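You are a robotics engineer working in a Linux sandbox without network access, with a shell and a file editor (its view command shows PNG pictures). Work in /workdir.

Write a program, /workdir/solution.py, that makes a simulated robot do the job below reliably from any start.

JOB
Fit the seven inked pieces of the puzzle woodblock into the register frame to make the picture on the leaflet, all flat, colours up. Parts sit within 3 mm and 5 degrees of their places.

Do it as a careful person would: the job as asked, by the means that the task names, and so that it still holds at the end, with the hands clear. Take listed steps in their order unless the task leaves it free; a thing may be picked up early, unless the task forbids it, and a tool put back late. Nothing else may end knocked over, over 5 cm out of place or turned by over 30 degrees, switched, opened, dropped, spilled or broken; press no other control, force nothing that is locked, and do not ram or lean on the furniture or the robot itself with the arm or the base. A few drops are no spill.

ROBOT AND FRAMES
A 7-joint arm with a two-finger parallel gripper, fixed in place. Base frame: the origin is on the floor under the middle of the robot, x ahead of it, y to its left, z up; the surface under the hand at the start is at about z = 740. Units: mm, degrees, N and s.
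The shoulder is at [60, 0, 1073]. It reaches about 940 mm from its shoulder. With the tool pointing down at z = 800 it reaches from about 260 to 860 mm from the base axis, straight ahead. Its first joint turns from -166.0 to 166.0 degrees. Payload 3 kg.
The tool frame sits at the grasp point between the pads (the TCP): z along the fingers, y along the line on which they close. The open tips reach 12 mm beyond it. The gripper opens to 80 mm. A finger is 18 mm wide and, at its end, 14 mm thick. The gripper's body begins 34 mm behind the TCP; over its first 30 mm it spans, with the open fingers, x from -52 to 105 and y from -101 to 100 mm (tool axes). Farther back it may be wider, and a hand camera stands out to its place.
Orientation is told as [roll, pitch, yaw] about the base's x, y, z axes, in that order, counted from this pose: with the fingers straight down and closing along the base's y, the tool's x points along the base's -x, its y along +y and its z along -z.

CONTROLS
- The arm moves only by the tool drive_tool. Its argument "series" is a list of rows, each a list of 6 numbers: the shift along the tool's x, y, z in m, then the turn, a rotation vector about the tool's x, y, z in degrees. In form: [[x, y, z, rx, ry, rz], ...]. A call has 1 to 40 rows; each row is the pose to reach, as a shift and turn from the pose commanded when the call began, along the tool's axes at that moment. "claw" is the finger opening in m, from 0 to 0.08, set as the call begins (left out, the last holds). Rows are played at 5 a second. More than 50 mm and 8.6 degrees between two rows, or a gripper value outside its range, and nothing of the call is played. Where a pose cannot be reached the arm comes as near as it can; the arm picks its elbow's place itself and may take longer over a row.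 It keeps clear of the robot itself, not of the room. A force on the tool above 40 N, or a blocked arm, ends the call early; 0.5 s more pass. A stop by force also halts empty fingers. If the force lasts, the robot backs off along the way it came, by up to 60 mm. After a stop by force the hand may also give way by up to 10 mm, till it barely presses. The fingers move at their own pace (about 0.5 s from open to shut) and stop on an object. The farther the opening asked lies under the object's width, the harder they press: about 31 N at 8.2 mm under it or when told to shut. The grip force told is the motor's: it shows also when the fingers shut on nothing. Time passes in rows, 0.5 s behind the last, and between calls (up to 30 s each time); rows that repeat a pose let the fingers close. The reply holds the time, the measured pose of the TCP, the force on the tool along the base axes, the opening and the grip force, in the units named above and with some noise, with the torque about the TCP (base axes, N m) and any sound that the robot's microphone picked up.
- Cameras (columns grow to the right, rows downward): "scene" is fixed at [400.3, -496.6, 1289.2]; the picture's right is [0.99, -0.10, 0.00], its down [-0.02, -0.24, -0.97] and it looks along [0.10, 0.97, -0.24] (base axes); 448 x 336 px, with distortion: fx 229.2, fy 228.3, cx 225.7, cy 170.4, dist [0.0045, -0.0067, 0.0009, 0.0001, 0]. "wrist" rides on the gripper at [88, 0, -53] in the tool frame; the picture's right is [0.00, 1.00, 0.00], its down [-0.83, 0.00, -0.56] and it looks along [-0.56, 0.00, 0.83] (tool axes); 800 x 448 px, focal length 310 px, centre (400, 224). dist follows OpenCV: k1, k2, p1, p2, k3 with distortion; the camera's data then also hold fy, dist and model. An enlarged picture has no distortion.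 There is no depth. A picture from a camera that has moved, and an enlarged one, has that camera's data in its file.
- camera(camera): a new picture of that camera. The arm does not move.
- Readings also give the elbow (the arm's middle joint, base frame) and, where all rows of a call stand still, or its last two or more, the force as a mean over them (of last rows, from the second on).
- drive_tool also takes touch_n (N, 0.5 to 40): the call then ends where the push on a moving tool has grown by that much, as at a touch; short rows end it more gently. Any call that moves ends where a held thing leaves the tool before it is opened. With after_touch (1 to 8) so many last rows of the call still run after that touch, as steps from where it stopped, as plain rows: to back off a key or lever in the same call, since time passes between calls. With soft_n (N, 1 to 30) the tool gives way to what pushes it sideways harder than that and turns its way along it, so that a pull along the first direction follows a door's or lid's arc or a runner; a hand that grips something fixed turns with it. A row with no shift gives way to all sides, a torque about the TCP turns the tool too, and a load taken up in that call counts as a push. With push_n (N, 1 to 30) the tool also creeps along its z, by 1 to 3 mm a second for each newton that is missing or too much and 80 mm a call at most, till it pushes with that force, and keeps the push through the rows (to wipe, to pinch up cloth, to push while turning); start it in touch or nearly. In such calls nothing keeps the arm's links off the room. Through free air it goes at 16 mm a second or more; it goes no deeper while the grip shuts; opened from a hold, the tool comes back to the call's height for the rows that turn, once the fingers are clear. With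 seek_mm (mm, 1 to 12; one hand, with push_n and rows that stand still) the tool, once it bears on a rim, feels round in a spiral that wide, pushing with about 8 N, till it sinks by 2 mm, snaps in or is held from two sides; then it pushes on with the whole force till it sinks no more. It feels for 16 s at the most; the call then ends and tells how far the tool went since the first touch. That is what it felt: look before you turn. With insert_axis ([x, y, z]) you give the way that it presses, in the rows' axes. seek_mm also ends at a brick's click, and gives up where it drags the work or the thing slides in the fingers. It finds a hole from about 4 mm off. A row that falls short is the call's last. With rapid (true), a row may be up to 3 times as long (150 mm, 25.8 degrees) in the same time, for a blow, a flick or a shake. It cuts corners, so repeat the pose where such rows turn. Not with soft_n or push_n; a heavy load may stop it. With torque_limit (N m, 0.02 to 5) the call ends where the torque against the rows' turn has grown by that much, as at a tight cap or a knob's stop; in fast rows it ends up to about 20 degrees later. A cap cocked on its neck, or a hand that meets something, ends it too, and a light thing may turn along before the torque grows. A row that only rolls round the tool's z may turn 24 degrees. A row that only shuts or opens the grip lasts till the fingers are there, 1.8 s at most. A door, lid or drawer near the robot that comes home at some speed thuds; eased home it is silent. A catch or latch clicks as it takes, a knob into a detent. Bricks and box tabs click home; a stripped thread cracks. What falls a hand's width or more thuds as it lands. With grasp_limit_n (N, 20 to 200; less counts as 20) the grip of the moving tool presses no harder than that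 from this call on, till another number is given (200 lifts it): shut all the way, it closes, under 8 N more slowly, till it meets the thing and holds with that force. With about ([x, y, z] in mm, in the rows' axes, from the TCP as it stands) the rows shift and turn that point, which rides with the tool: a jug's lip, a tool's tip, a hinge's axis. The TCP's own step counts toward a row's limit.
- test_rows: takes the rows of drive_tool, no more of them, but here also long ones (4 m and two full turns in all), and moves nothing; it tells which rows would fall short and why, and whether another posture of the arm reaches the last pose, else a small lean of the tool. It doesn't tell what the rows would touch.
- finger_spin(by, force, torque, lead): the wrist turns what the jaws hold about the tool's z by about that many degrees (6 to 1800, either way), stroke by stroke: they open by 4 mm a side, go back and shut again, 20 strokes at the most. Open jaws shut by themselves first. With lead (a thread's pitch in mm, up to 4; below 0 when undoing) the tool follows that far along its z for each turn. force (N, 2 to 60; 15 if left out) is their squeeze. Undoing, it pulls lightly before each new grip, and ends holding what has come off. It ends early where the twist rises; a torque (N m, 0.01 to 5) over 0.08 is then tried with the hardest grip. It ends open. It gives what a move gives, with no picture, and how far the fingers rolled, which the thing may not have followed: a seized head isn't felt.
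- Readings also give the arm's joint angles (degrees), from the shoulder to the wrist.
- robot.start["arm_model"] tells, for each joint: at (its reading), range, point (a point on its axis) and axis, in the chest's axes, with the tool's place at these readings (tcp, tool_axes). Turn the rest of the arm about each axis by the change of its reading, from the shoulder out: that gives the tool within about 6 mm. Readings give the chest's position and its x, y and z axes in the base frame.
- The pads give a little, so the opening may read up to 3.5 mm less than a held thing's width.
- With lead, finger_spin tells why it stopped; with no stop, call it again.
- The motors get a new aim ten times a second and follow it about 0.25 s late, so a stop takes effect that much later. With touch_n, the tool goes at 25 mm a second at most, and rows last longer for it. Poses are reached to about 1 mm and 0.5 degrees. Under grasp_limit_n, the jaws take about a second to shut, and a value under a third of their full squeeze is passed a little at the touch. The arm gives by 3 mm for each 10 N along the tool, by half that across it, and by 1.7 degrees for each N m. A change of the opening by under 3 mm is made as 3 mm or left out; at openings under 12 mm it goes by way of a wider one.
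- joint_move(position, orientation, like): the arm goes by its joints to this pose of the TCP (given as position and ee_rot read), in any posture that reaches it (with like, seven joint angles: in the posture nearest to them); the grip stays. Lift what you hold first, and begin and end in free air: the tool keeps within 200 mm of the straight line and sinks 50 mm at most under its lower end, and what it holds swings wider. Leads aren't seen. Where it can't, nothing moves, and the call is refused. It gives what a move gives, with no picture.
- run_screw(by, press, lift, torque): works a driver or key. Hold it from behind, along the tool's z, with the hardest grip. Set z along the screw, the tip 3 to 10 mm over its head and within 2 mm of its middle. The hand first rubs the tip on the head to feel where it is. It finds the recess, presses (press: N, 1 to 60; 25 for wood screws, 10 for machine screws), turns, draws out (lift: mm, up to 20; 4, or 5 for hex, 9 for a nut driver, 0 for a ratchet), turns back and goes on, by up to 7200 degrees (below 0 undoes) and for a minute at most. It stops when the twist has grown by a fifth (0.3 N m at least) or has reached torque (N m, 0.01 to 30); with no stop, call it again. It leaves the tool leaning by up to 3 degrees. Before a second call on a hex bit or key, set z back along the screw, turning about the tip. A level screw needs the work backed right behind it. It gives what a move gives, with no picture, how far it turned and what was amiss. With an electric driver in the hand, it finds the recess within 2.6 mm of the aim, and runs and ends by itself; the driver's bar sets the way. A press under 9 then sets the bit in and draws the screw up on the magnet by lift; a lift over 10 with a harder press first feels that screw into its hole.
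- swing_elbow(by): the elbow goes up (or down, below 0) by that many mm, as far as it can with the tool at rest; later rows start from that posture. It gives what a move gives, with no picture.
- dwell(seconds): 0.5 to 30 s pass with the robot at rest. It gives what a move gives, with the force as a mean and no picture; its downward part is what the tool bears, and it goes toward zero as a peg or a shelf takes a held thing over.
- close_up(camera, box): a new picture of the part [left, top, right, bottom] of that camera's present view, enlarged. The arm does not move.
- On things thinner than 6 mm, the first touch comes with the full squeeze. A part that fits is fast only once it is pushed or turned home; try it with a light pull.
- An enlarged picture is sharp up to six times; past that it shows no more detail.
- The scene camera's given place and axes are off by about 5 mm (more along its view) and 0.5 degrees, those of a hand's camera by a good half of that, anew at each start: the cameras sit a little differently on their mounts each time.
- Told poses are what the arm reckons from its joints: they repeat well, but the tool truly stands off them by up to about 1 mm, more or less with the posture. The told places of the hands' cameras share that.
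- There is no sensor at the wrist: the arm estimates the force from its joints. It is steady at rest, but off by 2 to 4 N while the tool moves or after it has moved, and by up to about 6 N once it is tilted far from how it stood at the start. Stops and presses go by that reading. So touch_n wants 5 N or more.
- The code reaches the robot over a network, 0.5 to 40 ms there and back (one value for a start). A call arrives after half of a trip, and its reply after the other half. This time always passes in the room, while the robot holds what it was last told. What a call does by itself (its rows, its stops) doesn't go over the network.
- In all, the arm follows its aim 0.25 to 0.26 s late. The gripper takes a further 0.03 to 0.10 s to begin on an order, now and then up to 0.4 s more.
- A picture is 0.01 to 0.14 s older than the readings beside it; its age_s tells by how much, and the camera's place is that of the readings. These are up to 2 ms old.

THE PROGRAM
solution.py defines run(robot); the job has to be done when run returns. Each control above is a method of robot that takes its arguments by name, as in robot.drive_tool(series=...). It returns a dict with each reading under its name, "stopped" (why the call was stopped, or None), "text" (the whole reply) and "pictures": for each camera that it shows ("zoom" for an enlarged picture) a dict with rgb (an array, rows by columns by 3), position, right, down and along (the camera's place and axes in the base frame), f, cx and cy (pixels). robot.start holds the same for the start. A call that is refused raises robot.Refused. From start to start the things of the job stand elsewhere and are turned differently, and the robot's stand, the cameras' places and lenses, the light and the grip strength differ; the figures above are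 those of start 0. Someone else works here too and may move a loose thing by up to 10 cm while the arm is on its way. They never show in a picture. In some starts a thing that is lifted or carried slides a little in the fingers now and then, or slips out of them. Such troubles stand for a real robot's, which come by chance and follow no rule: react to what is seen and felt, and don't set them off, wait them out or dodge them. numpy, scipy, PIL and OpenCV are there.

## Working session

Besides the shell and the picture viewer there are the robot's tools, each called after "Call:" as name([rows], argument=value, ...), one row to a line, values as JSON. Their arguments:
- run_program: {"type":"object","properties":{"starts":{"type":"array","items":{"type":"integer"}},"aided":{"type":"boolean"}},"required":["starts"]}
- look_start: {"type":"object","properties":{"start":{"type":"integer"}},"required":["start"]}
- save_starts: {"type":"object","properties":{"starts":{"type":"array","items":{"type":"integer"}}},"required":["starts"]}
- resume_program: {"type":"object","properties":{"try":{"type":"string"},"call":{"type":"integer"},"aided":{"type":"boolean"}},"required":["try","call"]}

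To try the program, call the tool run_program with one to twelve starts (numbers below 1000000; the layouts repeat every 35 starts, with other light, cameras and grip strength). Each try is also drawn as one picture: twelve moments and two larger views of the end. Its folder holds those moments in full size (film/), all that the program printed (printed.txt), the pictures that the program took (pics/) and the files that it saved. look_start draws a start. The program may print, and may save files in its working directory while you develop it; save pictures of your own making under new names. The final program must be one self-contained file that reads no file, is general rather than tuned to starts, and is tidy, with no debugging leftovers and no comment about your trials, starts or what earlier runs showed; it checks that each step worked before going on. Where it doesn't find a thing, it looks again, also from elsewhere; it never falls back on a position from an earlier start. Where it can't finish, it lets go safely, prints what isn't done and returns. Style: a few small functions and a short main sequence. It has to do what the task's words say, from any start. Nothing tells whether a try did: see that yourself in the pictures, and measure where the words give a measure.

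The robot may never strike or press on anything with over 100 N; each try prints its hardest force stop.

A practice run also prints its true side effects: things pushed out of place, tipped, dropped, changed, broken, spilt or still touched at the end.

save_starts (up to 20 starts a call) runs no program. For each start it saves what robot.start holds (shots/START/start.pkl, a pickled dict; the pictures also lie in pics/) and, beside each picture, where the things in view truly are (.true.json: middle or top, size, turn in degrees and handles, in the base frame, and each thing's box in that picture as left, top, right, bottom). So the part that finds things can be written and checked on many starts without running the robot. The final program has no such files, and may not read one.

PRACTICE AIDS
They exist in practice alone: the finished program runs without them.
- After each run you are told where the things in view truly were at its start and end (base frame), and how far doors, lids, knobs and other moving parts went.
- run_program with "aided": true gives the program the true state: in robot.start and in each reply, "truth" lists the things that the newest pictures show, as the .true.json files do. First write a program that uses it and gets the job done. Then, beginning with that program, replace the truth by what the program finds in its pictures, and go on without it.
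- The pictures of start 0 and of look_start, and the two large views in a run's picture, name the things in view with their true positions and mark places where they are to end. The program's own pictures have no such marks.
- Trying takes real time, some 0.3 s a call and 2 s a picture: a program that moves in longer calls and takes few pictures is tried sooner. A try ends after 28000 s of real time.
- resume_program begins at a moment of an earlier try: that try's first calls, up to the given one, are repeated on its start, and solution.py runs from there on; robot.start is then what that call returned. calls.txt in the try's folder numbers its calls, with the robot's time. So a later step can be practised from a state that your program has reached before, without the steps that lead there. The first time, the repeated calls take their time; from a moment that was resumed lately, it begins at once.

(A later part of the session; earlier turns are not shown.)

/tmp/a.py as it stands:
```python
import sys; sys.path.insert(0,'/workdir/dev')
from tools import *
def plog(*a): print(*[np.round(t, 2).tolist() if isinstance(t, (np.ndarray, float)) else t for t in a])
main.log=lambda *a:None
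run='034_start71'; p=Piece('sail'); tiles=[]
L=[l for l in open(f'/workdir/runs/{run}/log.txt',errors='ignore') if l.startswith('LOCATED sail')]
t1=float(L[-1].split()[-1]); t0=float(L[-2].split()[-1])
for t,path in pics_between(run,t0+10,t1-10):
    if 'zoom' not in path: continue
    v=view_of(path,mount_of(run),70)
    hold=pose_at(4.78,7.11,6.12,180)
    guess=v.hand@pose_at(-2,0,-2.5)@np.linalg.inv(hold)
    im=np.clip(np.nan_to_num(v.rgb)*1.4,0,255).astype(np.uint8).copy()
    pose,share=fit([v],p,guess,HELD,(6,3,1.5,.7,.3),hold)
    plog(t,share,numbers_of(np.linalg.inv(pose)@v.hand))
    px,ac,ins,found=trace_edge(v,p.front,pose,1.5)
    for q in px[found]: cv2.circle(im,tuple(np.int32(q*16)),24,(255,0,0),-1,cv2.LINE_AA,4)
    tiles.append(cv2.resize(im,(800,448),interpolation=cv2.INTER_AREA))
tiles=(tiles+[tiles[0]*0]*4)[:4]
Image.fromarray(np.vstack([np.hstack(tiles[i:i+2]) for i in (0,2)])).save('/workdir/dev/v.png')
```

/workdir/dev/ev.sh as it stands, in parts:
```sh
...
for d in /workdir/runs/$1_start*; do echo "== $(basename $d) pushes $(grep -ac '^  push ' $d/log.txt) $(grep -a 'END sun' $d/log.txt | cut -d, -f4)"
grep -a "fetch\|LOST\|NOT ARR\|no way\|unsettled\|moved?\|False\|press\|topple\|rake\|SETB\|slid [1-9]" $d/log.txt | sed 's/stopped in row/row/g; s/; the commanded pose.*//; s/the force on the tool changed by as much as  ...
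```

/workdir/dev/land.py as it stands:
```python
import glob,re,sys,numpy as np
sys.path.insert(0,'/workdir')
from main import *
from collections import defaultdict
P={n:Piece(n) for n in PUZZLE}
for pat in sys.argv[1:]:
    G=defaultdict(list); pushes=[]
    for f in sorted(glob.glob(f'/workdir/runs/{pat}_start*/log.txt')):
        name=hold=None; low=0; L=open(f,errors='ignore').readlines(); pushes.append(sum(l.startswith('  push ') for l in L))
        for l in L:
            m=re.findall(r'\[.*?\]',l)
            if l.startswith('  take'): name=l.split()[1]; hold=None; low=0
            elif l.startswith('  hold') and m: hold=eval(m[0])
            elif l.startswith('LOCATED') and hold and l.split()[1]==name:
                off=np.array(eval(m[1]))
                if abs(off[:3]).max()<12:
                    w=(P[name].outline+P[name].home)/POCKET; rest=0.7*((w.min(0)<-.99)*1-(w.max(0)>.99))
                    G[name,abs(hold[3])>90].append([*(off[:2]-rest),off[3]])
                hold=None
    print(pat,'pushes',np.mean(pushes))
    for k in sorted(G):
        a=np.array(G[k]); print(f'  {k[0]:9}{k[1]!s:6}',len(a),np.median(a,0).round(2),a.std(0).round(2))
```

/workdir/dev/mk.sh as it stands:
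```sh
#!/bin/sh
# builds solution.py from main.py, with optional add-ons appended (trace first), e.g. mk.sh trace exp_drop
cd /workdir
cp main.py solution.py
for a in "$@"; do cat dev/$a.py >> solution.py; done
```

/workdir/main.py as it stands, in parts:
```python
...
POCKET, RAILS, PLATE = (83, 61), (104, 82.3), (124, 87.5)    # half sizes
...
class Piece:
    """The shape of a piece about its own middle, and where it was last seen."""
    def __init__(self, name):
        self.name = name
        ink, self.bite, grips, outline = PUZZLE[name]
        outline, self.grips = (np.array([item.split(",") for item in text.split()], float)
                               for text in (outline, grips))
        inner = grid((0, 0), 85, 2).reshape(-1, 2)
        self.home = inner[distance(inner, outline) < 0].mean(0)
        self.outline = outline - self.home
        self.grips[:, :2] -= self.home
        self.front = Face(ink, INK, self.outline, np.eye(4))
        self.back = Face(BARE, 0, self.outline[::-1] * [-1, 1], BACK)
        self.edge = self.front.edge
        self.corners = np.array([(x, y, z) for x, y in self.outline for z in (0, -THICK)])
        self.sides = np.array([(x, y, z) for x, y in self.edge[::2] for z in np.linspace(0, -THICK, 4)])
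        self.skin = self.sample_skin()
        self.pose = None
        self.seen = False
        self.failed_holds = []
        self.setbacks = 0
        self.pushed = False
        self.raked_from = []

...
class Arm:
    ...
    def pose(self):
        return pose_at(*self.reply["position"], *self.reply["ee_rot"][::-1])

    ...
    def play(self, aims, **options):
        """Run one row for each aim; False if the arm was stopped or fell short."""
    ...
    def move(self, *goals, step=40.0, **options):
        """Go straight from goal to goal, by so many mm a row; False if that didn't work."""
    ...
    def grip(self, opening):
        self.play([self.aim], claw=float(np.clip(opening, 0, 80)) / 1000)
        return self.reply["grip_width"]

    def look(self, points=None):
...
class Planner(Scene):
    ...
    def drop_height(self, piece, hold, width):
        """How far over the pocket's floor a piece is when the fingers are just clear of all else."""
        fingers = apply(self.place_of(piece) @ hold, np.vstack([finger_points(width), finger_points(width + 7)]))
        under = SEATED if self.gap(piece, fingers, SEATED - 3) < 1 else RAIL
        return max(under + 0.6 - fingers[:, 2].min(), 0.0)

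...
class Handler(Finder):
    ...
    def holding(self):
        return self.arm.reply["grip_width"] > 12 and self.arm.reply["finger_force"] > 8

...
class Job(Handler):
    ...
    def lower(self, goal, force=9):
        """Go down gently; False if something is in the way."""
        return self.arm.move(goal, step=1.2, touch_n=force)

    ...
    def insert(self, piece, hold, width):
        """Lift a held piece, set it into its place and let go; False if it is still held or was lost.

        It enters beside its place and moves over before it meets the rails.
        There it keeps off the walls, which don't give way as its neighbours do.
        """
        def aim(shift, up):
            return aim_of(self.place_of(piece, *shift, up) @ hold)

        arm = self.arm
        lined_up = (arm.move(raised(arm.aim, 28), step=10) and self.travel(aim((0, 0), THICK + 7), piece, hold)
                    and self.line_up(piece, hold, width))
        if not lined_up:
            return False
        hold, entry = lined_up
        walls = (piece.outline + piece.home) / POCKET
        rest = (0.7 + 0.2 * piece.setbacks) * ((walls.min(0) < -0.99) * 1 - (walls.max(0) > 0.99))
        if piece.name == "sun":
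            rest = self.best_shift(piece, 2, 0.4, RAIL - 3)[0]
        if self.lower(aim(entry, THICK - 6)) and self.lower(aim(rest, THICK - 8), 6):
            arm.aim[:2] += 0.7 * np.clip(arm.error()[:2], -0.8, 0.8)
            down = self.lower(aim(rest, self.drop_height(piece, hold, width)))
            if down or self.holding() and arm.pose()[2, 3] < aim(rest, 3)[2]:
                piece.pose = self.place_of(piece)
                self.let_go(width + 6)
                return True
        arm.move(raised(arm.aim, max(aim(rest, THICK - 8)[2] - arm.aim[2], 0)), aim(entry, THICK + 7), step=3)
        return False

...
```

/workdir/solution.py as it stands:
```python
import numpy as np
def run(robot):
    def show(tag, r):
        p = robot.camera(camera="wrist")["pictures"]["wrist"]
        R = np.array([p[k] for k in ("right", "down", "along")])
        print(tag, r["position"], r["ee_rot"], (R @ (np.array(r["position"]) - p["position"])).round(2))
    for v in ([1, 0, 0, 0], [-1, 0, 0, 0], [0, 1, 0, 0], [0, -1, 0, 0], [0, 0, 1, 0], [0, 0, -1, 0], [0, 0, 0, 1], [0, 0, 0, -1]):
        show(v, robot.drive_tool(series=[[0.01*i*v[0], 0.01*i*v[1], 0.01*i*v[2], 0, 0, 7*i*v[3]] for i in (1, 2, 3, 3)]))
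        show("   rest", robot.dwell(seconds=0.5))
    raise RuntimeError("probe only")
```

Call:
resume_program(try="037_start129", call=1)

```text
start 129: the program crashed; ended at 23 s after 32 calls; force stops 0; side effects: none; picture: runs/039_start129/film.png
truly, at the start (base frame, mm): sea piece middle [371.0, 206.0, 752.0], turned -65.0 degrees; hull piece middle [402.0, 610.0, 752.0], turned 128.0 degrees; sail piece middle [658.0, 217.0, 752.0], turned -143.0 degrees; headland piece middle [406.0, 727.0, 752.0], turned -102.0 degrees; sun piece middle [367.0, 362.0, 752.0], turned -61.0 degrees; sky piece middle [576.0, 610.0, 752.0], turned 145.0 degrees; cloud piece middle [328.0, 559.0, 752.0], turned 93.0 degrees
truly, at the end (base frame, mm): sea piece middle [371.0, 206.0, 752.0], turned -65.0 degrees; hull piece middle [402.0, 610.0, 752.0], turned 128.0 degrees; sail piece middle [658.0, 217.0, 752.0], turned -143.0 degrees; headland piece middle [406.0, 727.0, 752.0], turned -102.0 degrees; sun piece middle [367.0, 362.0, 752.0], turned -61.0 degrees; sky piece middle [576.0, 610.0, 752.0], turned 145.0 degrees; cloud piece middle [328.0, 559.0, 752.0], turned 93.0 degrees
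[1, 0, 0, 0] [196.7, 376.3, 1133.8] [0.0, 8.2, 70.1] [ 0.45 40.03 93.87]
   rest [196.7, 376.4, 1133.8] [0.0, 8.2, 70.1] [ 0.45 40.08 93.77]
[-1, 0, 0, 0] [207.6, 404.2, 1130.1] [0.0, 8.2, 70.1] [ 0.18 40.18 93.89]
   rest [207.5, 404.2, 1130.2] [0.0, 8.2, 70.1] [ 0.16 40.14 93.91]
[0, 1, 0, 0] [179.0, 414.0, 1130.0] [0.0, 8.2, 70.1] [ 0.2  39.91 93.82]
   rest [179.1, 413.9, 1130.0] [0.0, 8.2, 70.1] [ 0.19 39.9  93.82]
[0, -1, 0, 0] [207.4, 403.7, 1129.9] [0.1, 8.2, 70.1] [ 0.43 39.77 93.71]
   rest [207.3, 403.7, 1130.0] [0.0, 8.2, 70.1] [ 0.44 39.77 93.72]
[0, 0, 1, 0] [205.8, 400.2, 1099.8] [0.0, 8.2, 70.1] [ 0.29 39.94 93.92]
   rest [205.8, 400.2, 1099.9] [0.0, 8.2, 70.1] [ 0.28 39.93 93.93]
[0, 0, -1, 0] [207.5, 403.9, 1130.4] [0.0, 8.2, 70.1] [ 0.19 40.23 93.87]
   rest [207.5, 403.9, 1130.3] [0.0, 8.2, 70.1] [ 0.19 40.25 93.86]
[0, 0, 0, 1] [207.2, 403.9, 1130.3] [-2.9, 7.6, 48.8] [ 0.14 40.09 93.83]
   rest [207.2, 403.9, 1130.3] [-2.9, 7.6, 48.8] [ 0.1  40.15 93.86]
[0, 0, 0, -1] [207.1, 404.1, 1129.5] [0.1, 8.0, 70.1] [5.000e-02 3.999e+01 9.371e+01]
   rest [207.1, 404.1, 1129.4] [0.1, 8.0, 70.0] [ 0.15 39.99 93.71]
Traceback (most recent call last):
  File "solution.py", line 10, in run
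    raise RuntimeError("probe only")
RuntimeError: probe only
```

```bash
cd /workdir && cp main.py dev/main_v37.py && python3 - <<'E'
s=open('main.py').read()
def rep(a,b):
    global s
    assert s.count(a)==1,a
    s=s.replace(a,b)
rep('''        There it keeps off the walls, which don't give way as its neighbours do.
''','''        It keeps off the walls, which don't give way as its neighbours do, until it is all the way down.
''')
rep('''        walls = (piece.outline + piece.home) / POCKET
        rest = (0.7 + 0.2 * piece.setbacks) * ((walls.min(0) < -0.99) * 1 - (walls.max(0) > 0.99))
''','''        rest, drop = -(0.7 + 0.2 * piece.setbacks) * piece.to_walls, self.drop_height(piece, hold, width)
''')
rep('''            down = self.lower(aim(rest, self.drop_height(piece, hold, width)))
            if down or self.holding() and arm.pose()[2, 3] < aim(rest, 3)[2]:
''','''            if self.lower(aim(rest, drop)) or self.holding() and arm.pose()[2, 3] < aim(rest, max(drop + 1, 3))[2]:
                if drop < 3 and piece.to_walls.any():
                    arm.move(np.r_[aim(0.3 * piece.to_walls, 0)[:2], arm.aim[2:]], step=0.5, touch_n=6)
''')
rep('''        self.outline = outline - self.home
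''','''        self.outline = outline - self.home
        self.to_walls = (outline.max(0) + 1 > POCKET) * 1 - (1 - outline.min(0) > POCKET)
''')
open('main.py','w').write(s)
import main
print({n:main.Piece(n).to_walls.tolist() for n in main.PUZZLE})
E
awk 'length>120' main.py | wc -l; dev/mk.sh trace
```

```text
{'hull': [0, 0], 'sea': [0, -1], 'headland': [1, 0], 'sail': [0, 1], 'sky': [1, 1], 'sun': [0, 0], 'cloud': [-1, 1]}
0
```

Call:
run_program(starts=[105,108,109,111,112,114,115,117,118,120,121,123])

```text
start 105: the program ran to its end; ended at 607 s after 385 calls; force stops 0; side effects: none; picture: runs/040_start105/film.png
truly, at the start (base frame, mm): sea piece middle [519.0, 252.0, 752.0], turned 51.0 degrees; hull piece middle [151.0, 408.0, 752.0], turned -141.0 degrees; sail piece middle [631.0, 380.0, 752.0], turned 50.0 degrees; headland piece middle [140.0, 625.0, 752.0], turned 144.0 degrees; sun piece middle [789.0, 328.0, 752.0], turned -119.0 degrees; sky piece middle [149.0, 786.0, 752.0], turned 144.0 degrees; cloud piece middle [277.0, 690.0, 752.0], turned 74.0 degrees
truly, at the end (base frame, mm): sea piece middle [445.0, 464.0, 761.0], turned -39.0 degrees; hull piece middle [436.0, 495.0, 761.0], turned -40.0 degrees; sail piece middle [466.0, 533.0, 761.0], turned -39.0 degrees; headland piece middle [502.0, 463.0, 761.0], turned -39.0 degrees; sun piece middle [518.0, 485.0, 761.0], turned -39.0 degrees; sky piece middle [515.0, 492.0, 761.0], turned -39.0 degrees; cloud piece middle [442.0, 542.0, 761.0], turned -39.0 degrees
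The headland slipped out of the fingers.
The sun slipped out of the fingers.
All seven pieces are in place.

start 108: the program ran to its end; ended at 518 s after 323 calls; force stops 0; side effects: none; picture: runs/040_start108/film.png
truly, at the start (base frame, mm): sea piece middle [661.0, -418.0, 752.0], turned 99.0 degrees; hull piece middle [754.0, 126.0, 752.0], turned 70.0 degrees; sail piece middle [411.0, -203.0, 752.0], turned -81.0 degrees; headland piece middle [581.0, 81.0, 752.0], turned 108.0 degrees; sun piece middle [507.0, -378.0, 752.0], turned -173.0 degrees; sky piece middle [738.0, -21.0, 752.0], turned 48.0 degrees; cloud piece middle [719.0, 239.0, 752.0], turned 141.0 degrees
truly, at the end (base frame, mm): sea piece middle [539.0, -109.0, 761.0], turned -96.0 degrees; hull piece middle [559.0, -84.0, 761.0], turned -96.0 degrees; sail piece middle [607.0, -88.0, 761.0], turned -96.0 degrees; headland piece middle [570.0, -157.0, 761.0], turned -96.0 degrees; sun piece middle [597.0, -158.0, 761.0], turned -95.0 degrees; sky piece middle [602.0, -152.0, 761.0], turned -96.0 degrees; cloud piece middle [602.0, -62.0, 761.0], turned -96.0 degrees
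All seven pieces are in place.

start 109: the program ran to its end; ended at 747 s after 458 calls; force stops 0; side effects: none; picture: runs/040_start109/film.png
truly, at the start (base frame, mm): sea piece middle [697.0, 152.0, 752.0], turned 29.0 degrees; hull piece middle [328.0, 405.0, 752.0], turned 17.0 degrees; sail piece middle [644.0, 537.0, 752.0], turned -146.0 degrees; headland piece middle [252.0, 694.0, 752.0], turned 26.0 degrees; sun piece middle [420.0, 336.0, 752.0], turned 59.0 degrees; sky piece middle [487.0, 674.0, 752.0], turned 97.0 degrees; cloud piece middle [314.0, 596.0, 752.0], turned 97.0 degrees
truly, at the end (base frame, mm): sea piece middle [501.0, 387.0, 761.0], turned -51.0 degrees; hull piece middle [498.0, 419.0, 761.0], turned -51.0 degrees; sail piece middle [534.0, 450.0, 761.0], turned -50.0 degrees; headland piece middle [556.0, 376.0, 761.0], turned -50.0 degrees; sun piece middle [576.0, 393.0, 761.0], turned -51.0 degrees; sky piece middle [575.0, 401.0, 761.0], turned -51.0 degrees; cloud piece middle [513.0, 465.0, 761.0], turned -52.0 degrees
The sea slipped out of the fingers.
The sky slipped out of the fingers.
The sky slipped out of the fingers.
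All seven pieces are in place.

start 111: the program ran to its end; ended at 580 s after 374 calls; force stops 1, the hardest at 40 N; side effects: none; picture: runs/040_start111/film.png
truly, at the start (base frame, mm): sea piece middle [407.0, -171.0, 752.0], turned 158.0 degrees; hull piece middle [448.0, 54.0, 752.0], turned -115.0 degrees; sail piece middle [773.0, -257.0, 752.0], turned -165.0 degrees; headland piece middle [543.0, 331.0, 752.0], turned 152.0 degrees; sun piece middle [673.0, -187.0, 752.0], turned 45.0 degrees; sky piece middle [738.0, 37.0, 752.0], turned 94.0 degrees; cloud piece middle [689.0, 418.0, 752.0], turned -143.0 degrees
truly, at the end (base frame, mm): sea piece middle [544.0, 102.0, 761.0], turned -91.0 degrees; hull piece middle [563.0, 128.0, 761.0], turned -90.0 degrees; sail piece middle [610.0, 129.0, 761.0], turned -91.0 degrees; headland piece middle [579.0, 57.0, 761.0], turned -90.0 degrees; sun piece middle [606.0, 60.0, 761.0], turned -93.0 degrees; sky piece middle [610.0, 66.0, 761.0], turned -91.0 degrees; cloud piece middle [602.0, 154.0, 761.0], turned -91.0 degrees
The sun slipped out of the fingers.
All seven pieces are in place.

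start 112: the program ran to its end; ended at 545 s after 350 calls; force stops 0; side effects: none; picture: runs/040_start112/film.png
truly, at the start (base frame, mm): sea piece middle [427.0, -370.0, 752.0], turned -22.0 degrees; hull piece middle [419.0, -12.0, 752.0], turned -62.0 degrees; sail piece middle [779.0, -393.0, 752.0], turned -172.0 degrees; headland piece middle [759.0, 72.0, 752.0], turned -162.0 degrees; sun piece middle [750.0, -22.0, 752.0], turned -71.0 degrees; sky piece middle [490.0, 307.0, 752.0], turned 117.0 degrees; cloud piece middle [647.0, 200.0, 752.0], turned 32.0 degrees
truly, at the end (base frame, mm): sea piece middle [566.0, -72.0, 761.0], turned -91.0 degrees; hull piece middle [584.0, -46.0, 761.0], turned -92.0 degrees; sail piece middle [632.0, -46.0, 761.0], turned -91.0 degrees; headland piece middle [600.0, -118.0, 761.0], turned -91.0 degrees; sun piece middle [627.0, -116.0, 761.0], turned -92.0 degrees; sky piece middle [631.0, -110.0, 761.0], turned -91.0 degrees; cloud piece middle [625.0, -22.0, 761.0], turned -91.0 degrees
The sky slipped out of the fingers.
The sky didn't go in this time.
All seven pieces are in place.

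start 114: the program ran to its end; ended at 640 s after 412 calls; force stops 0; side effects: none; picture: runs/040_start114/film.png
truly, at the start (base frame, mm): sea piece middle [414.0, -281.0, 752.0], turned -113.0 degrees; hull piece middle [539.0, 155.0, 752.0], turned -1.0 degrees; sail piece middle [792.0, -100.0, 752.0], turned -57.0 degrees; headland piece middle [474.0, 13.0, 752.0], turned 135.0 degrees; sun piece middle [763.0, -289.0, 752.0], turned 115.0 degrees; sky piece middle [620.0, 300.0, 752.0], turned -85.0 degrees; cloud piece middle [750.0, 113.0, 752.0], turned -95.0 degrees
truly, at the end (base frame, mm): sea piece middle [587.0, -104.0, 761.0], turned -90.0 degrees; hull piece middle [605.0, -77.0, 761.0], turned -90.0 degrees; sail piece middle [652.0, -77.0, 761.0], turned -90.0 degrees; headland piece middle [622.0, -147.0, 761.0], turned -90.0 degrees; sun piece middle [648.0, -147.0, 761.0], turned -88.0 degrees; sky piece middle [653.0, -140.0, 761.0], turned -90.0 degrees; cloud piece middle [644.0, -51.0, 761.0], turned -90.0 degrees
The sail slipped out of the fingers.
The sail slipped out of the fingers.
All seven pieces are in place.

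start 115: the program ran to its end; ended at 497 s after 317 calls; force stops 0; side effects: none; picture: runs/040_start115/film.png
truly, at the start (base frame, mm): sea piece middle [522.0, 222.0, 752.0], turned 162.0 degrees; hull piece middle [313.0, 384.0, 752.0], turned -7.0 degrees; sail piece middle [817.0, 184.0, 752.0], turned 153.0 degrees; headland piece middle [279.0, 506.0, 752.0], turned -65.0 degrees; sun piece middle [648.0, 261.0, 752.0], turned -64.0 degrees; sky piece middle [476.0, 737.0, 752.0], turned 146.0 degrees; cloud piece middle [253.0, 644.0, 752.0], turned -163.0 degrees
truly, at the end (base frame, mm): sea piece middle [464.0, 414.0, 761.0], turned -47.0 degrees; hull piece middle [459.0, 446.0, 761.0], turned -47.0 degrees; sail piece middle [493.0, 479.0, 761.0], turned -47.0 degrees; headland piece middle [520.0, 406.0, 761.0], turned -47.0 degrees; sun piece middle [539.0, 424.0, 761.0], turned -46.0 degrees; sky piece middle [538.0, 433.0, 761.0], turned -46.0 degrees; cloud piece middle [471.0, 491.0, 761.0], turned -47.0 degrees
All seven pieces are in place.

start 117: the program ran to its end; ended at 568 s after 366 calls; force stops 0; side effects: none; picture: runs/040_start117/film.png
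truly, at the start (base frame, mm): sea piece middle [452.0, -321.0, 752.0], turned -141.0 degrees; hull piece middle [783.0, -65.0, 752.0], turned -95.0 degrees; sail piece middle [637.0, -315.0, 752.0], turned -13.0 degrees; headland piece middle [788.0, 138.0, 752.0], turned -104.0 degrees; sun piece middle [759.0, -282.0, 752.0], turned -15.0 degrees; sky piece middle [483.0, 141.0, 752.0], turned -148.0 degrees; cloud piece middle [460.0, 302.0, 752.0], turned -26.0 degrees
truly, at the end (base frame, mm): sea piece middle [578.0, -93.0, 761.0], turned -97.0 degrees; hull piece middle [599.0, -69.0, 761.0], turned -96.0 degrees; sail piece middle [647.0, -73.0, 761.0], turned -96.0 degrees; headland piece middle [608.0, -141.0, 761.0], turned -96.0 degrees; sun piece middle [635.0, -143.0, 761.0], turned -96.0 degrees; sky piece middle [640.0, -136.0, 761.0], turned -96.0 degrees; cloud piece middle [641.0, -47.0, 761.0], turned -97.0 degrees
The cloud didn't go in this time.
All seven pieces are in place.

start 118: the program ran to its end; ended at 565 s after 362 calls; force stops 0; side effects: none; picture: runs/040_start118/film.png
truly, at the start (base frame, mm): sea piece middle [716.0, -165.0, 752.0], turned 38.0 degrees; hull piece middle [485.0, 108.0, 752.0], turned -2.0 degrees; sail piece middle [437.0, -2.0, 752.0], turned 30.0 degrees; headland piece middle [618.0, 240.0, 752.0], turned 168.0 degrees; sun piece middle [553.0, -226.0, 752.0], turned 44.0 degrees; sky piece middle [637.0, 384.0, 752.0], turned 138.0 degrees; cloud piece middle [893.0, 274.0, 752.0], turned -46.0 degrees
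truly, at the end (base frame, mm): sea piece middle [600.0, 18.0, 761.0], turned -94.0 degrees; hull piece middle [620.0, 43.0, 761.0], turned -94.0 degrees; sail piece middle [668.0, 41.0, 761.0], turned -93.0 degrees; headland piece middle [633.0, -29.0, 761.0], turned -93.0 degrees; sun piece middle [660.0, -31.0, 761.0], turned -92.0 degrees; sky piece middle [664.0, -23.0, 761.0], turned -93.0 degrees; cloud piece middle [662.0, 66.0, 761.0], turned -93.0 degrees
The cloud slipped out of the fingers.
All seven pieces are in place.

start 120: the program ran to its end; ended at 458 s after 284 calls; force stops 0; side effects: none; picture: runs/040_start120/film.png
truly, at the start (base frame, mm): sea piece middle [703.0, 280.0, 752.0], turned 135.0 degrees; hull piece middle [383.0, 352.0, 752.0], turned 139.0 degrees; sail piece middle [744.0, 406.0, 752.0], turned 174.0 degrees; headland piece middle [335.0, 472.0, 752.0], turned -60.0 degrees; sun piece middle [685.0, 151.0, 752.0], turned 116.0 degrees; sky piece middle [440.0, 641.0, 752.0], turned 69.0 degrees; cloud piece middle [259.0, 620.0, 752.0], turned -1.0 degrees
truly, at the end (base frame, mm): sea piece middle [506.0, 408.0, 761.0], turned -48.0 degrees; hull piece middle [502.0, 440.0, 761.0], turned -47.0 degrees; sail piece middle [537.0, 473.0, 761.0], turned -48.0 degrees; headland piece middle [563.0, 399.0, 761.0], turned -48.0 degrees; sun piece middle [581.0, 418.0, 761.0], turned -48.0 degrees; sky piece middle [580.0, 426.0, 761.0], turned -48.0 degrees; cloud piece middle [514.0, 485.0, 761.0], turned -48.0 degrees
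All seven pieces are in place.

start 121: the program ran to its end; ended at 441 s after 282 calls; force stops 0; side effects: none; picture: runs/040_start121/film.png
truly, at the start (base frame, mm): sea piece middle [654.0, 294.0, 752.0], turned 23.0 degrees; hull piece middle [304.0, 549.0, 752.0], turned -56.0 degrees; sail piece middle [363.0, 362.0, 752.0], turned -90.0 degrees; headland piece middle [432.0, 629.0, 752.0], turned -111.0 degrees; sun piece middle [647.0, 487.0, 752.0], turned 90.0 degrees; sky piece middle [365.0, 702.0, 752.0], turned -143.0 degrees; cloud piece middle [471.0, 781.0, 752.0], turned 162.0 degrees
truly, at the end (base frame, mm): sea piece middle [479.0, 410.0, 761.0], turned -47.0 degrees; hull piece middle [473.0, 442.0, 761.0], turned -47.0 degrees; sail piece middle [507.0, 475.0, 761.0], turned -47.0 degrees; headland piece middle [535.0, 402.0, 761.0], turned -46.0 degrees; sun piece middle [554.0, 423.0, 761.0], turned -47.0 degrees; sky piece middle [552.0, 430.0, 761.0], turned -47.0 degrees; cloud piece middle [485.0, 487.0, 761.0], turned -48.0 degrees
All seven pieces are in place.

start 123: the program ran to its end; ended at 453 s after 296 calls; force stops 0; side effects: none; picture: runs/040_start123/film.png
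truly, at the start (base frame, mm): sea piece middle [567.0, -145.0, 752.0], turned -19.0 degrees; hull piece middle [433.0, 306.0, 752.0], turned 26.0 degrees; sail piece middle [775.0, -155.0, 752.0], turned -136.0 degrees; headland piece middle [614.0, 351.0, 752.0], turned -101.0 degrees; sun piece middle [573.0, -235.0, 752.0], turned 91.0 degrees; sky piece middle [639.0, 232.0, 752.0], turned -6.0 degrees; cloud piece middle [418.0, 146.0, 752.0], turned -27.0 degrees
truly, at the end (base frame, mm): sea piece middle [591.0, 18.0, 761.0], turned -85.0 degrees; hull piece middle [606.0, 46.0, 761.0], turned -85.0 degrees; sail piece middle [654.0, 52.0, 761.0], turned -84.0 degrees; headland piece middle [631.0, -23.0, 761.0], turned -85.0 degrees; sun piece middle [657.0, -20.0, 761.0], turned -85.0 degrees; sky piece middle [661.0, -12.0, 761.0], turned -85.0 degrees; cloud piece middle [644.0, 76.0, 761.0], turned -85.0 degrees
All seven pieces are in place.
```

```bash
cd /workdir && python3 dev/land.py 040; S='s/stopped in row/row/g; s/; the commanded pose.*//; s/the force on the tool changed by as much as was asked/TOUCH/g'; echo "=== 111"; grep -av "   fit" runs/040_start111/log.txt | awk '/LOCATED sun/{f=1} f' | sed "$S" | cut -c1-210 | head -50; for r in 112 117; do echo "=== $r"; f=runs/040_start$r/log.txt; n=$(grep -an "SETBACK" $f | head -1 | cut -d: -f1); s=$(head -$n $f | grep -an "  take" | tail -1 | cut -d: -f1); sed -n "$((s-2)),\$p" $f | grep -av "   fit" | head -22 | sed "$S" | cut -c1-170; done
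```

```text
040 pushes 1.9166666666666667
  cloud    False  6 [-0.27  0.74 -0.16] [0.38 0.38 0.37]
  cloud    True   6 [-0.6   0.02 -0.08] [0.37 0.29 0.47]
  headland False  5 [-0.61  0.73  0.97] [0.64 0.85 0.54]
  headland True   7 [0.59 0.01 0.4 ] [0.62 0.7  0.26]
  hull     False  3 [-0.02  0.5  -0.02] [0.37 0.14 0.27]
  hull     True   9 [0.72 0.21 0.17] [0.4  0.45 0.4 ]
  sail     False  5 [1.4  0.18 0.82] [0.46 0.42 0.78]
  sail     True   7 [ 1.28  0.37 -0.14] [1.06 0.54 1.56]
  sea      False  8 [-0.16 -0.87 -0.11] [0.28 0.41 0.14]
  sea      True   4 [ 0.08 -0.66 -0.04] [0.37 0.21 0.1 ]
  sky      False  8 [0.79 0.7  0.02] [0.47 0.28 0.11]
  sky      True   4 [0.94 0.82 0.11] [0.13 0.25 0.13]
  sun      False  8 [ 0.07 -0.29  0.03] [0.47 0.45 0.8 ]
  sun      True   4 [-0.14  0.    0.76] [0.76 0.48 1.32]
=== 111
LOCATED sun [672.95, -187.13, 763.27, 45.29, -0.0, -0.0] offset [244.94, 70.76, -8.95, 136.05, -0.0, -0.0] t 396.0
  take sun True 34.7 35.8
  hold [0.3, 0.76, 7.98, 7.04, 0.23, 0.02]
  shift 769.1 [0.3, 0.5] 0.66
  NOT ARRIVED [606.69, 58.11, 806.29, -83.72, 0.23, 0.02] [-3.19, 0.29, 1.81, 0.02, 0.37, -0.62] row 7: the held thing left the tool
  hold None
  LOST sun [603.5, 58.4, 808.1] 416.6
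  NOT ARRIVED [603.5, 58.4, 808.1, -83.7, 0.6, -0.6] [-0.1, -0.1, -0.1, -0.1, -0.0, 0.1] row 1: the force on the tool passed its limit at 40 N (the readings are from after the stop)
  pocket sun False [0.38, -2.95, -8.83, 0.06, 0.52, -0.67]
  pocket sun False [0.38, -2.95, -8.83, 0.06, 0.52, -0.67]
LOCATED sun [609.77, 63.51, 787.69, -83.42, -11.88, -16.42] offset [-4.85, 4.25, 15.47, 7.34, -11.88, -16.42] t 482.3
  take sun True 39.8 40.7
  hold [-0.34, -0.97, 8.17, 98.31, 0.31, 0.18]
  shift 769.1 [-0.87, 0.77] 0.71
  hold [-0.3, -1.15, 8.24, 98.46, 0.42, 0.34]
  shift 758.0 [-0.67, 0.23] 0.43
   lower [0.24, -0.03, 0.02, -0.15, -0.01, 0.22] [1.5, -0.1, 1.1]
   lower [-0.03, -0.24, -0.58, -0.15, -0.01, 0.22] [1.2, 0.3, 1.2]
   lower [-0.33, 0.86, 0.34, -0.05, -0.01, 0.22] [0.4, 0.3, 0.9]
  pocket
LOCATED sun [605.55, 59.77, 772.71, -92.8, -0.0, 0.01] offset [-1.05, 0.09, 0.5, -2.04, -0.0, 0.01] t 523.8
LOCATED cloud [702.46, 417.38, 763.14, -142.88, -0.01, -0.0] offset [-254.59, 87.45, -9.07, -52.12, -0.01, -0.0] t 529.9
  take cloud True 49.1 49.9
  hold [0.25, 20.04, 6.94, -119.82, -0.09, 0.01]
  shift 769.1 [-1.63, 1.53] 2.0
  hold [0.27, 20.32, 6.75, -119.82, -0.03, 0.02]
   lower [-0.03, 0.43, -0.26, -0.22, 0.09, -0.11] [1.1, -0.7, 0.0]
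   lower [-0.46, 0.74, -0.76, -0.22, 0.09, -0.11] [1.8, -0.2, 0.8]
   lower [0.14, -0.66, -0.02, -0.22, 0.09, -0.11] [0.0, -0.1, 0.7]
  pocket
LOCATED cloud [610.95, 164.31, 772.16, -90.82, 0.02, -0.04] offset [-0.33, -0.69, -0.06, -0.06, 0.02, -0.04] t 573.7
END hull True [0.69, -0.23, 0.21, 0.35, 0.0, -0.0]
END sea True [0.09, -0.15, -0.04, 0.04, 0.0, 0.0]
END headland True [0.22, -0.43, 0.21, 0.26, -0.01, -0.04]
END sail True [0.07, -0.66, -0.02, 0.05, 0.0, 0.02]
END sky True [-0.63, 0.36, 0.1, -0.07, 0.0, -0.03]
END sun True [-0.93, 0.3, 0.08, -2.03, 0.01, 0.03]
END cloud True [-0.33, -0.69, -0.06, -0.06, 0.02, -0.04]
=== 112
LOCATED sky [483.21, 299.69, 763.28, 116.51, -0.01, -0.0] offset [-402.61, -167.32, -8.72, -152.3, -0.01, -0.0] t 314.2
  take sky True 21.9 22.4
  hold [10.6, 13.98, 4.22, -0.16, 0.02, 0.05]
  shift 769.1 [0.97, 3.4] 2.0
  hold [14.48, 15.07, 5.09, -0.42, -2.12, 0.07]
  shift 769.1 [0.97, 3.4] 2.05
  hold [14.78, 15.18, 4.6, -0.44, -2.31, -0.09]
   lower [0.45, -0.45, 1.5, 0.11, 0.22, 0.03] [-0.2, -1.8, 5.9]
   lower [0.12, 0.5, 1.0, 0.11, -0.18, -0.07] [0.9, -1.6, 2.8]
  NOT ARRIVED [656.18, -120.4, 777.1, -91.61, -2.12, 0.07] [0.02, 0.5, 15.5, 0.01, -0.08, -0.07] row 6: TOUCH
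   lower [0.02, 0.5, 15.5, 0.01, -0.08, -0.07] [0.3, -1.1, 2.2]
  NOT ARRIVED [465.47, 302.68, 842.1, 116.5, 0.0, 0.0] [28.03, -38.38, 1.1, -21.4, -0.1, -0.2] row 28: the held thing left the tool
  LOST sky [493.5, 264.3, 843.2] 371.2
  pocket
LOCATED sky [523.24, 231.32, 763.39, 81.14, -0.02, -0.02] offset [-335.09, -125.88, -8.62, 172.33, -0.02, -0.02] t 390.9
SETBACK sky
LOCATED sky [523.34, 231.58, 763.36, 81.17, -0.03, -0.02] offset [-335.35, -125.78, -8.65, 172.36, -0.03, -0.02] t 394.7
  take sky True 21.6 22.4
  hold [10.14, 14.07, 7.4, 0.27, 0.88, -0.1]
  shift 769.1 [1.83, 1.93] 2.55
  hold [10.47, 14.36, 7.55, 0.25, 0.86, -0.11]
   lower [0.04, 0.22, -0.2, 0.02, 0.22, -0.0] [-0.3, -1.7, 1.0]
=== 117
LOCATED cloud [455.65, 312.03, 763.25, -26.64, -0.01, 0.03] offset [-327.13, -235.44, -9.1, 70.08, -0.01, 0.03] t 439.6
  take cloud True 49.3 49.9
  hold [0.91, 21.47, 7.17, -120.14, -0.02, 0.03]
  shift 769.1 [-2.8, 1.43] 2.04
  hold [1.33, 21.56, 7.28, -120.13, 0.02, 0.05]
   lower [-0.19, 0.79, 0.18, 0.25, -0.08, -0.03] [-2.6, 0.7, -1.8]
   lower [0.04, 1.11, 0.48, 0.25, -0.08, -0.03] [-0.4, 0.7, -1.0]
  NOT ARRIVED [671.66, -44.41, 784.72, 143.15, -0.02, 0.03] [0.04, 0.31, 4.48, 0.15, 0.12, 0.07] row 10: TOUCH
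   lower [0.04, 0.31, 4.48, 0.15, 0.12, 0.07] [-1.4, 1.3, -1.1]
  NOT ARRIVED [465.25, 329.45, 769.1, 213.34, 0.0, 0.0] [-0.65, -0.65, 0.6, -359.84, -0.1, 0.1] row 6: TOUCH
  pocket
LOCATED cloud [455.51, 311.13, 763.2, -26.5, 0.0, 0.03] offset [-326.22, -235.48, -9.15, 70.22, 0.0, 0.03] t 517.4
SETBACK cloud
LOCATED cloud [455.5, 311.12, 763.25, -26.51, -0.0, 0.03] offset [-326.21, -235.49, -9.09, 70.2, -0.0, 0.03] t 520.8
  take cloud True 49.3 49.9
  hold [0.33, 19.86, 5.57, 60.34, -0.2, 0.12]
  shift 769.1 [-0.47, 1.73] 2.5
  hold [0.35, 19.78, 5.74, 60.23, -0.18, 0.16]
   lower [0.21, -0.12, -0.11, 0.17, -0.0, -0.12] [-2.0, -0.3, -1.5]
   lower [0.29, 0.53, -0.11, 0.17, -0.0, -0.02] [-1.1, 1.0, -0.7]
   lower [-0.31, 0.13, -0.42, 0.17, -0.0, -0.12] [-2.3, 0.4, -1.1]
  pocket
```

```bash
cd /workdir && cp main.py dev/main_v40.py && python3 - <<'E'
s=open('main.py').read()
def rep(a,b):
    global s
    assert s.count(a)==1,a
    s=s.replace(a,b)
rep('''        self.play([self.aim], claw=float(np.clip(opening, 0, 80)) / 1000)
        return self.reply["grip_width"]
''','''        """Set the fingers, a second time if a stop has halted them; gives the opening reached."""
        for _ in range(2):
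            if self.play([self.aim], claw=float(np.clip(opening, 0, 80)) / 1000):
                break
        return self.reply["grip_width"]
''')
open('main.py','w').write(s)
import ast,re
t=ast.parse(s)
names={n.name for n in ast.walk(t) if isinstance(n,(ast.FunctionDef,ast.ClassDef))}|{n.id for b in t.body if isinstance(b,ast.Assign) for n in ast.walk(b) if isinstance(n,ast.Name)}
print('unused',[n for n in names if len(re.findall(r'\b'+n+r'\b',s))<2])
E
awk 'length>120' main.py | wc -l; grep -n -i "open(\|truth\|trial\|earlier\|debug\|pickle" main.py; dev/mk.sh; cmp main.py solution.py && echo same; sed -n '/    def insert/,/^    def push_home/p' solution.py
```

```text
unused ['run']
0
same
    def insert(self, piece, hold, width):
        """Lift a held piece, set it into its place and let go; False if it is still held or was lost.

        It enters beside its place and moves over before it meets the rails.
        It keeps off the walls, which don't give way as its neighbours do, until it is all the way down.
        """
        def aim(shift, up):
            return aim_of(self.place_of(piece, *shift, up) @ hold)

        arm = self.arm
        lined_up = (arm.move(raised(arm.aim, 28), step=10) and self.travel(aim((0, 0), THICK + 7), piece, hold)
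                    and self.line_up(piece, hold, width))
        if not lined_up:
            return False
        hold, entry = lined_up
        rest, drop = -(0.7 + 0.2 * piece.setbacks) * piece.to_walls, self.drop_height(piece, hold, width)
        if piece.name == "sun":
            rest = self.best_shift(piece, 2, 0.4, RAIL - 3)[0]
        if self.lower(aim(entry, THICK - 6)) and self.lower(aim(rest, THICK - 8), 6):
            arm.aim[:2] += 0.7 * np.clip(arm.error()[:2], -0.8, 0.8)
            if self.lower(aim(rest, drop)) or self.holding() and arm.pose()[2, 3] < aim(rest, max(drop + 1, 3))[2]:
                if drop < 3 and piece.to_walls.any():
                    arm.move(np.r_[aim(0.3 * piece.to_walls, 0)[:2], arm.aim[2:]], step=0.5, touch_n=6)
                piece.pose = self.place_of(piece)
                self.let_go(width + 6)
                return True
        arm.move(raised(arm.aim, max(aim(rest, THICK - 8)[2] - arm.aim[2], 0)), aim(entry, THICK + 7), step=3)
        return False

    def push_home(self, piece):
```

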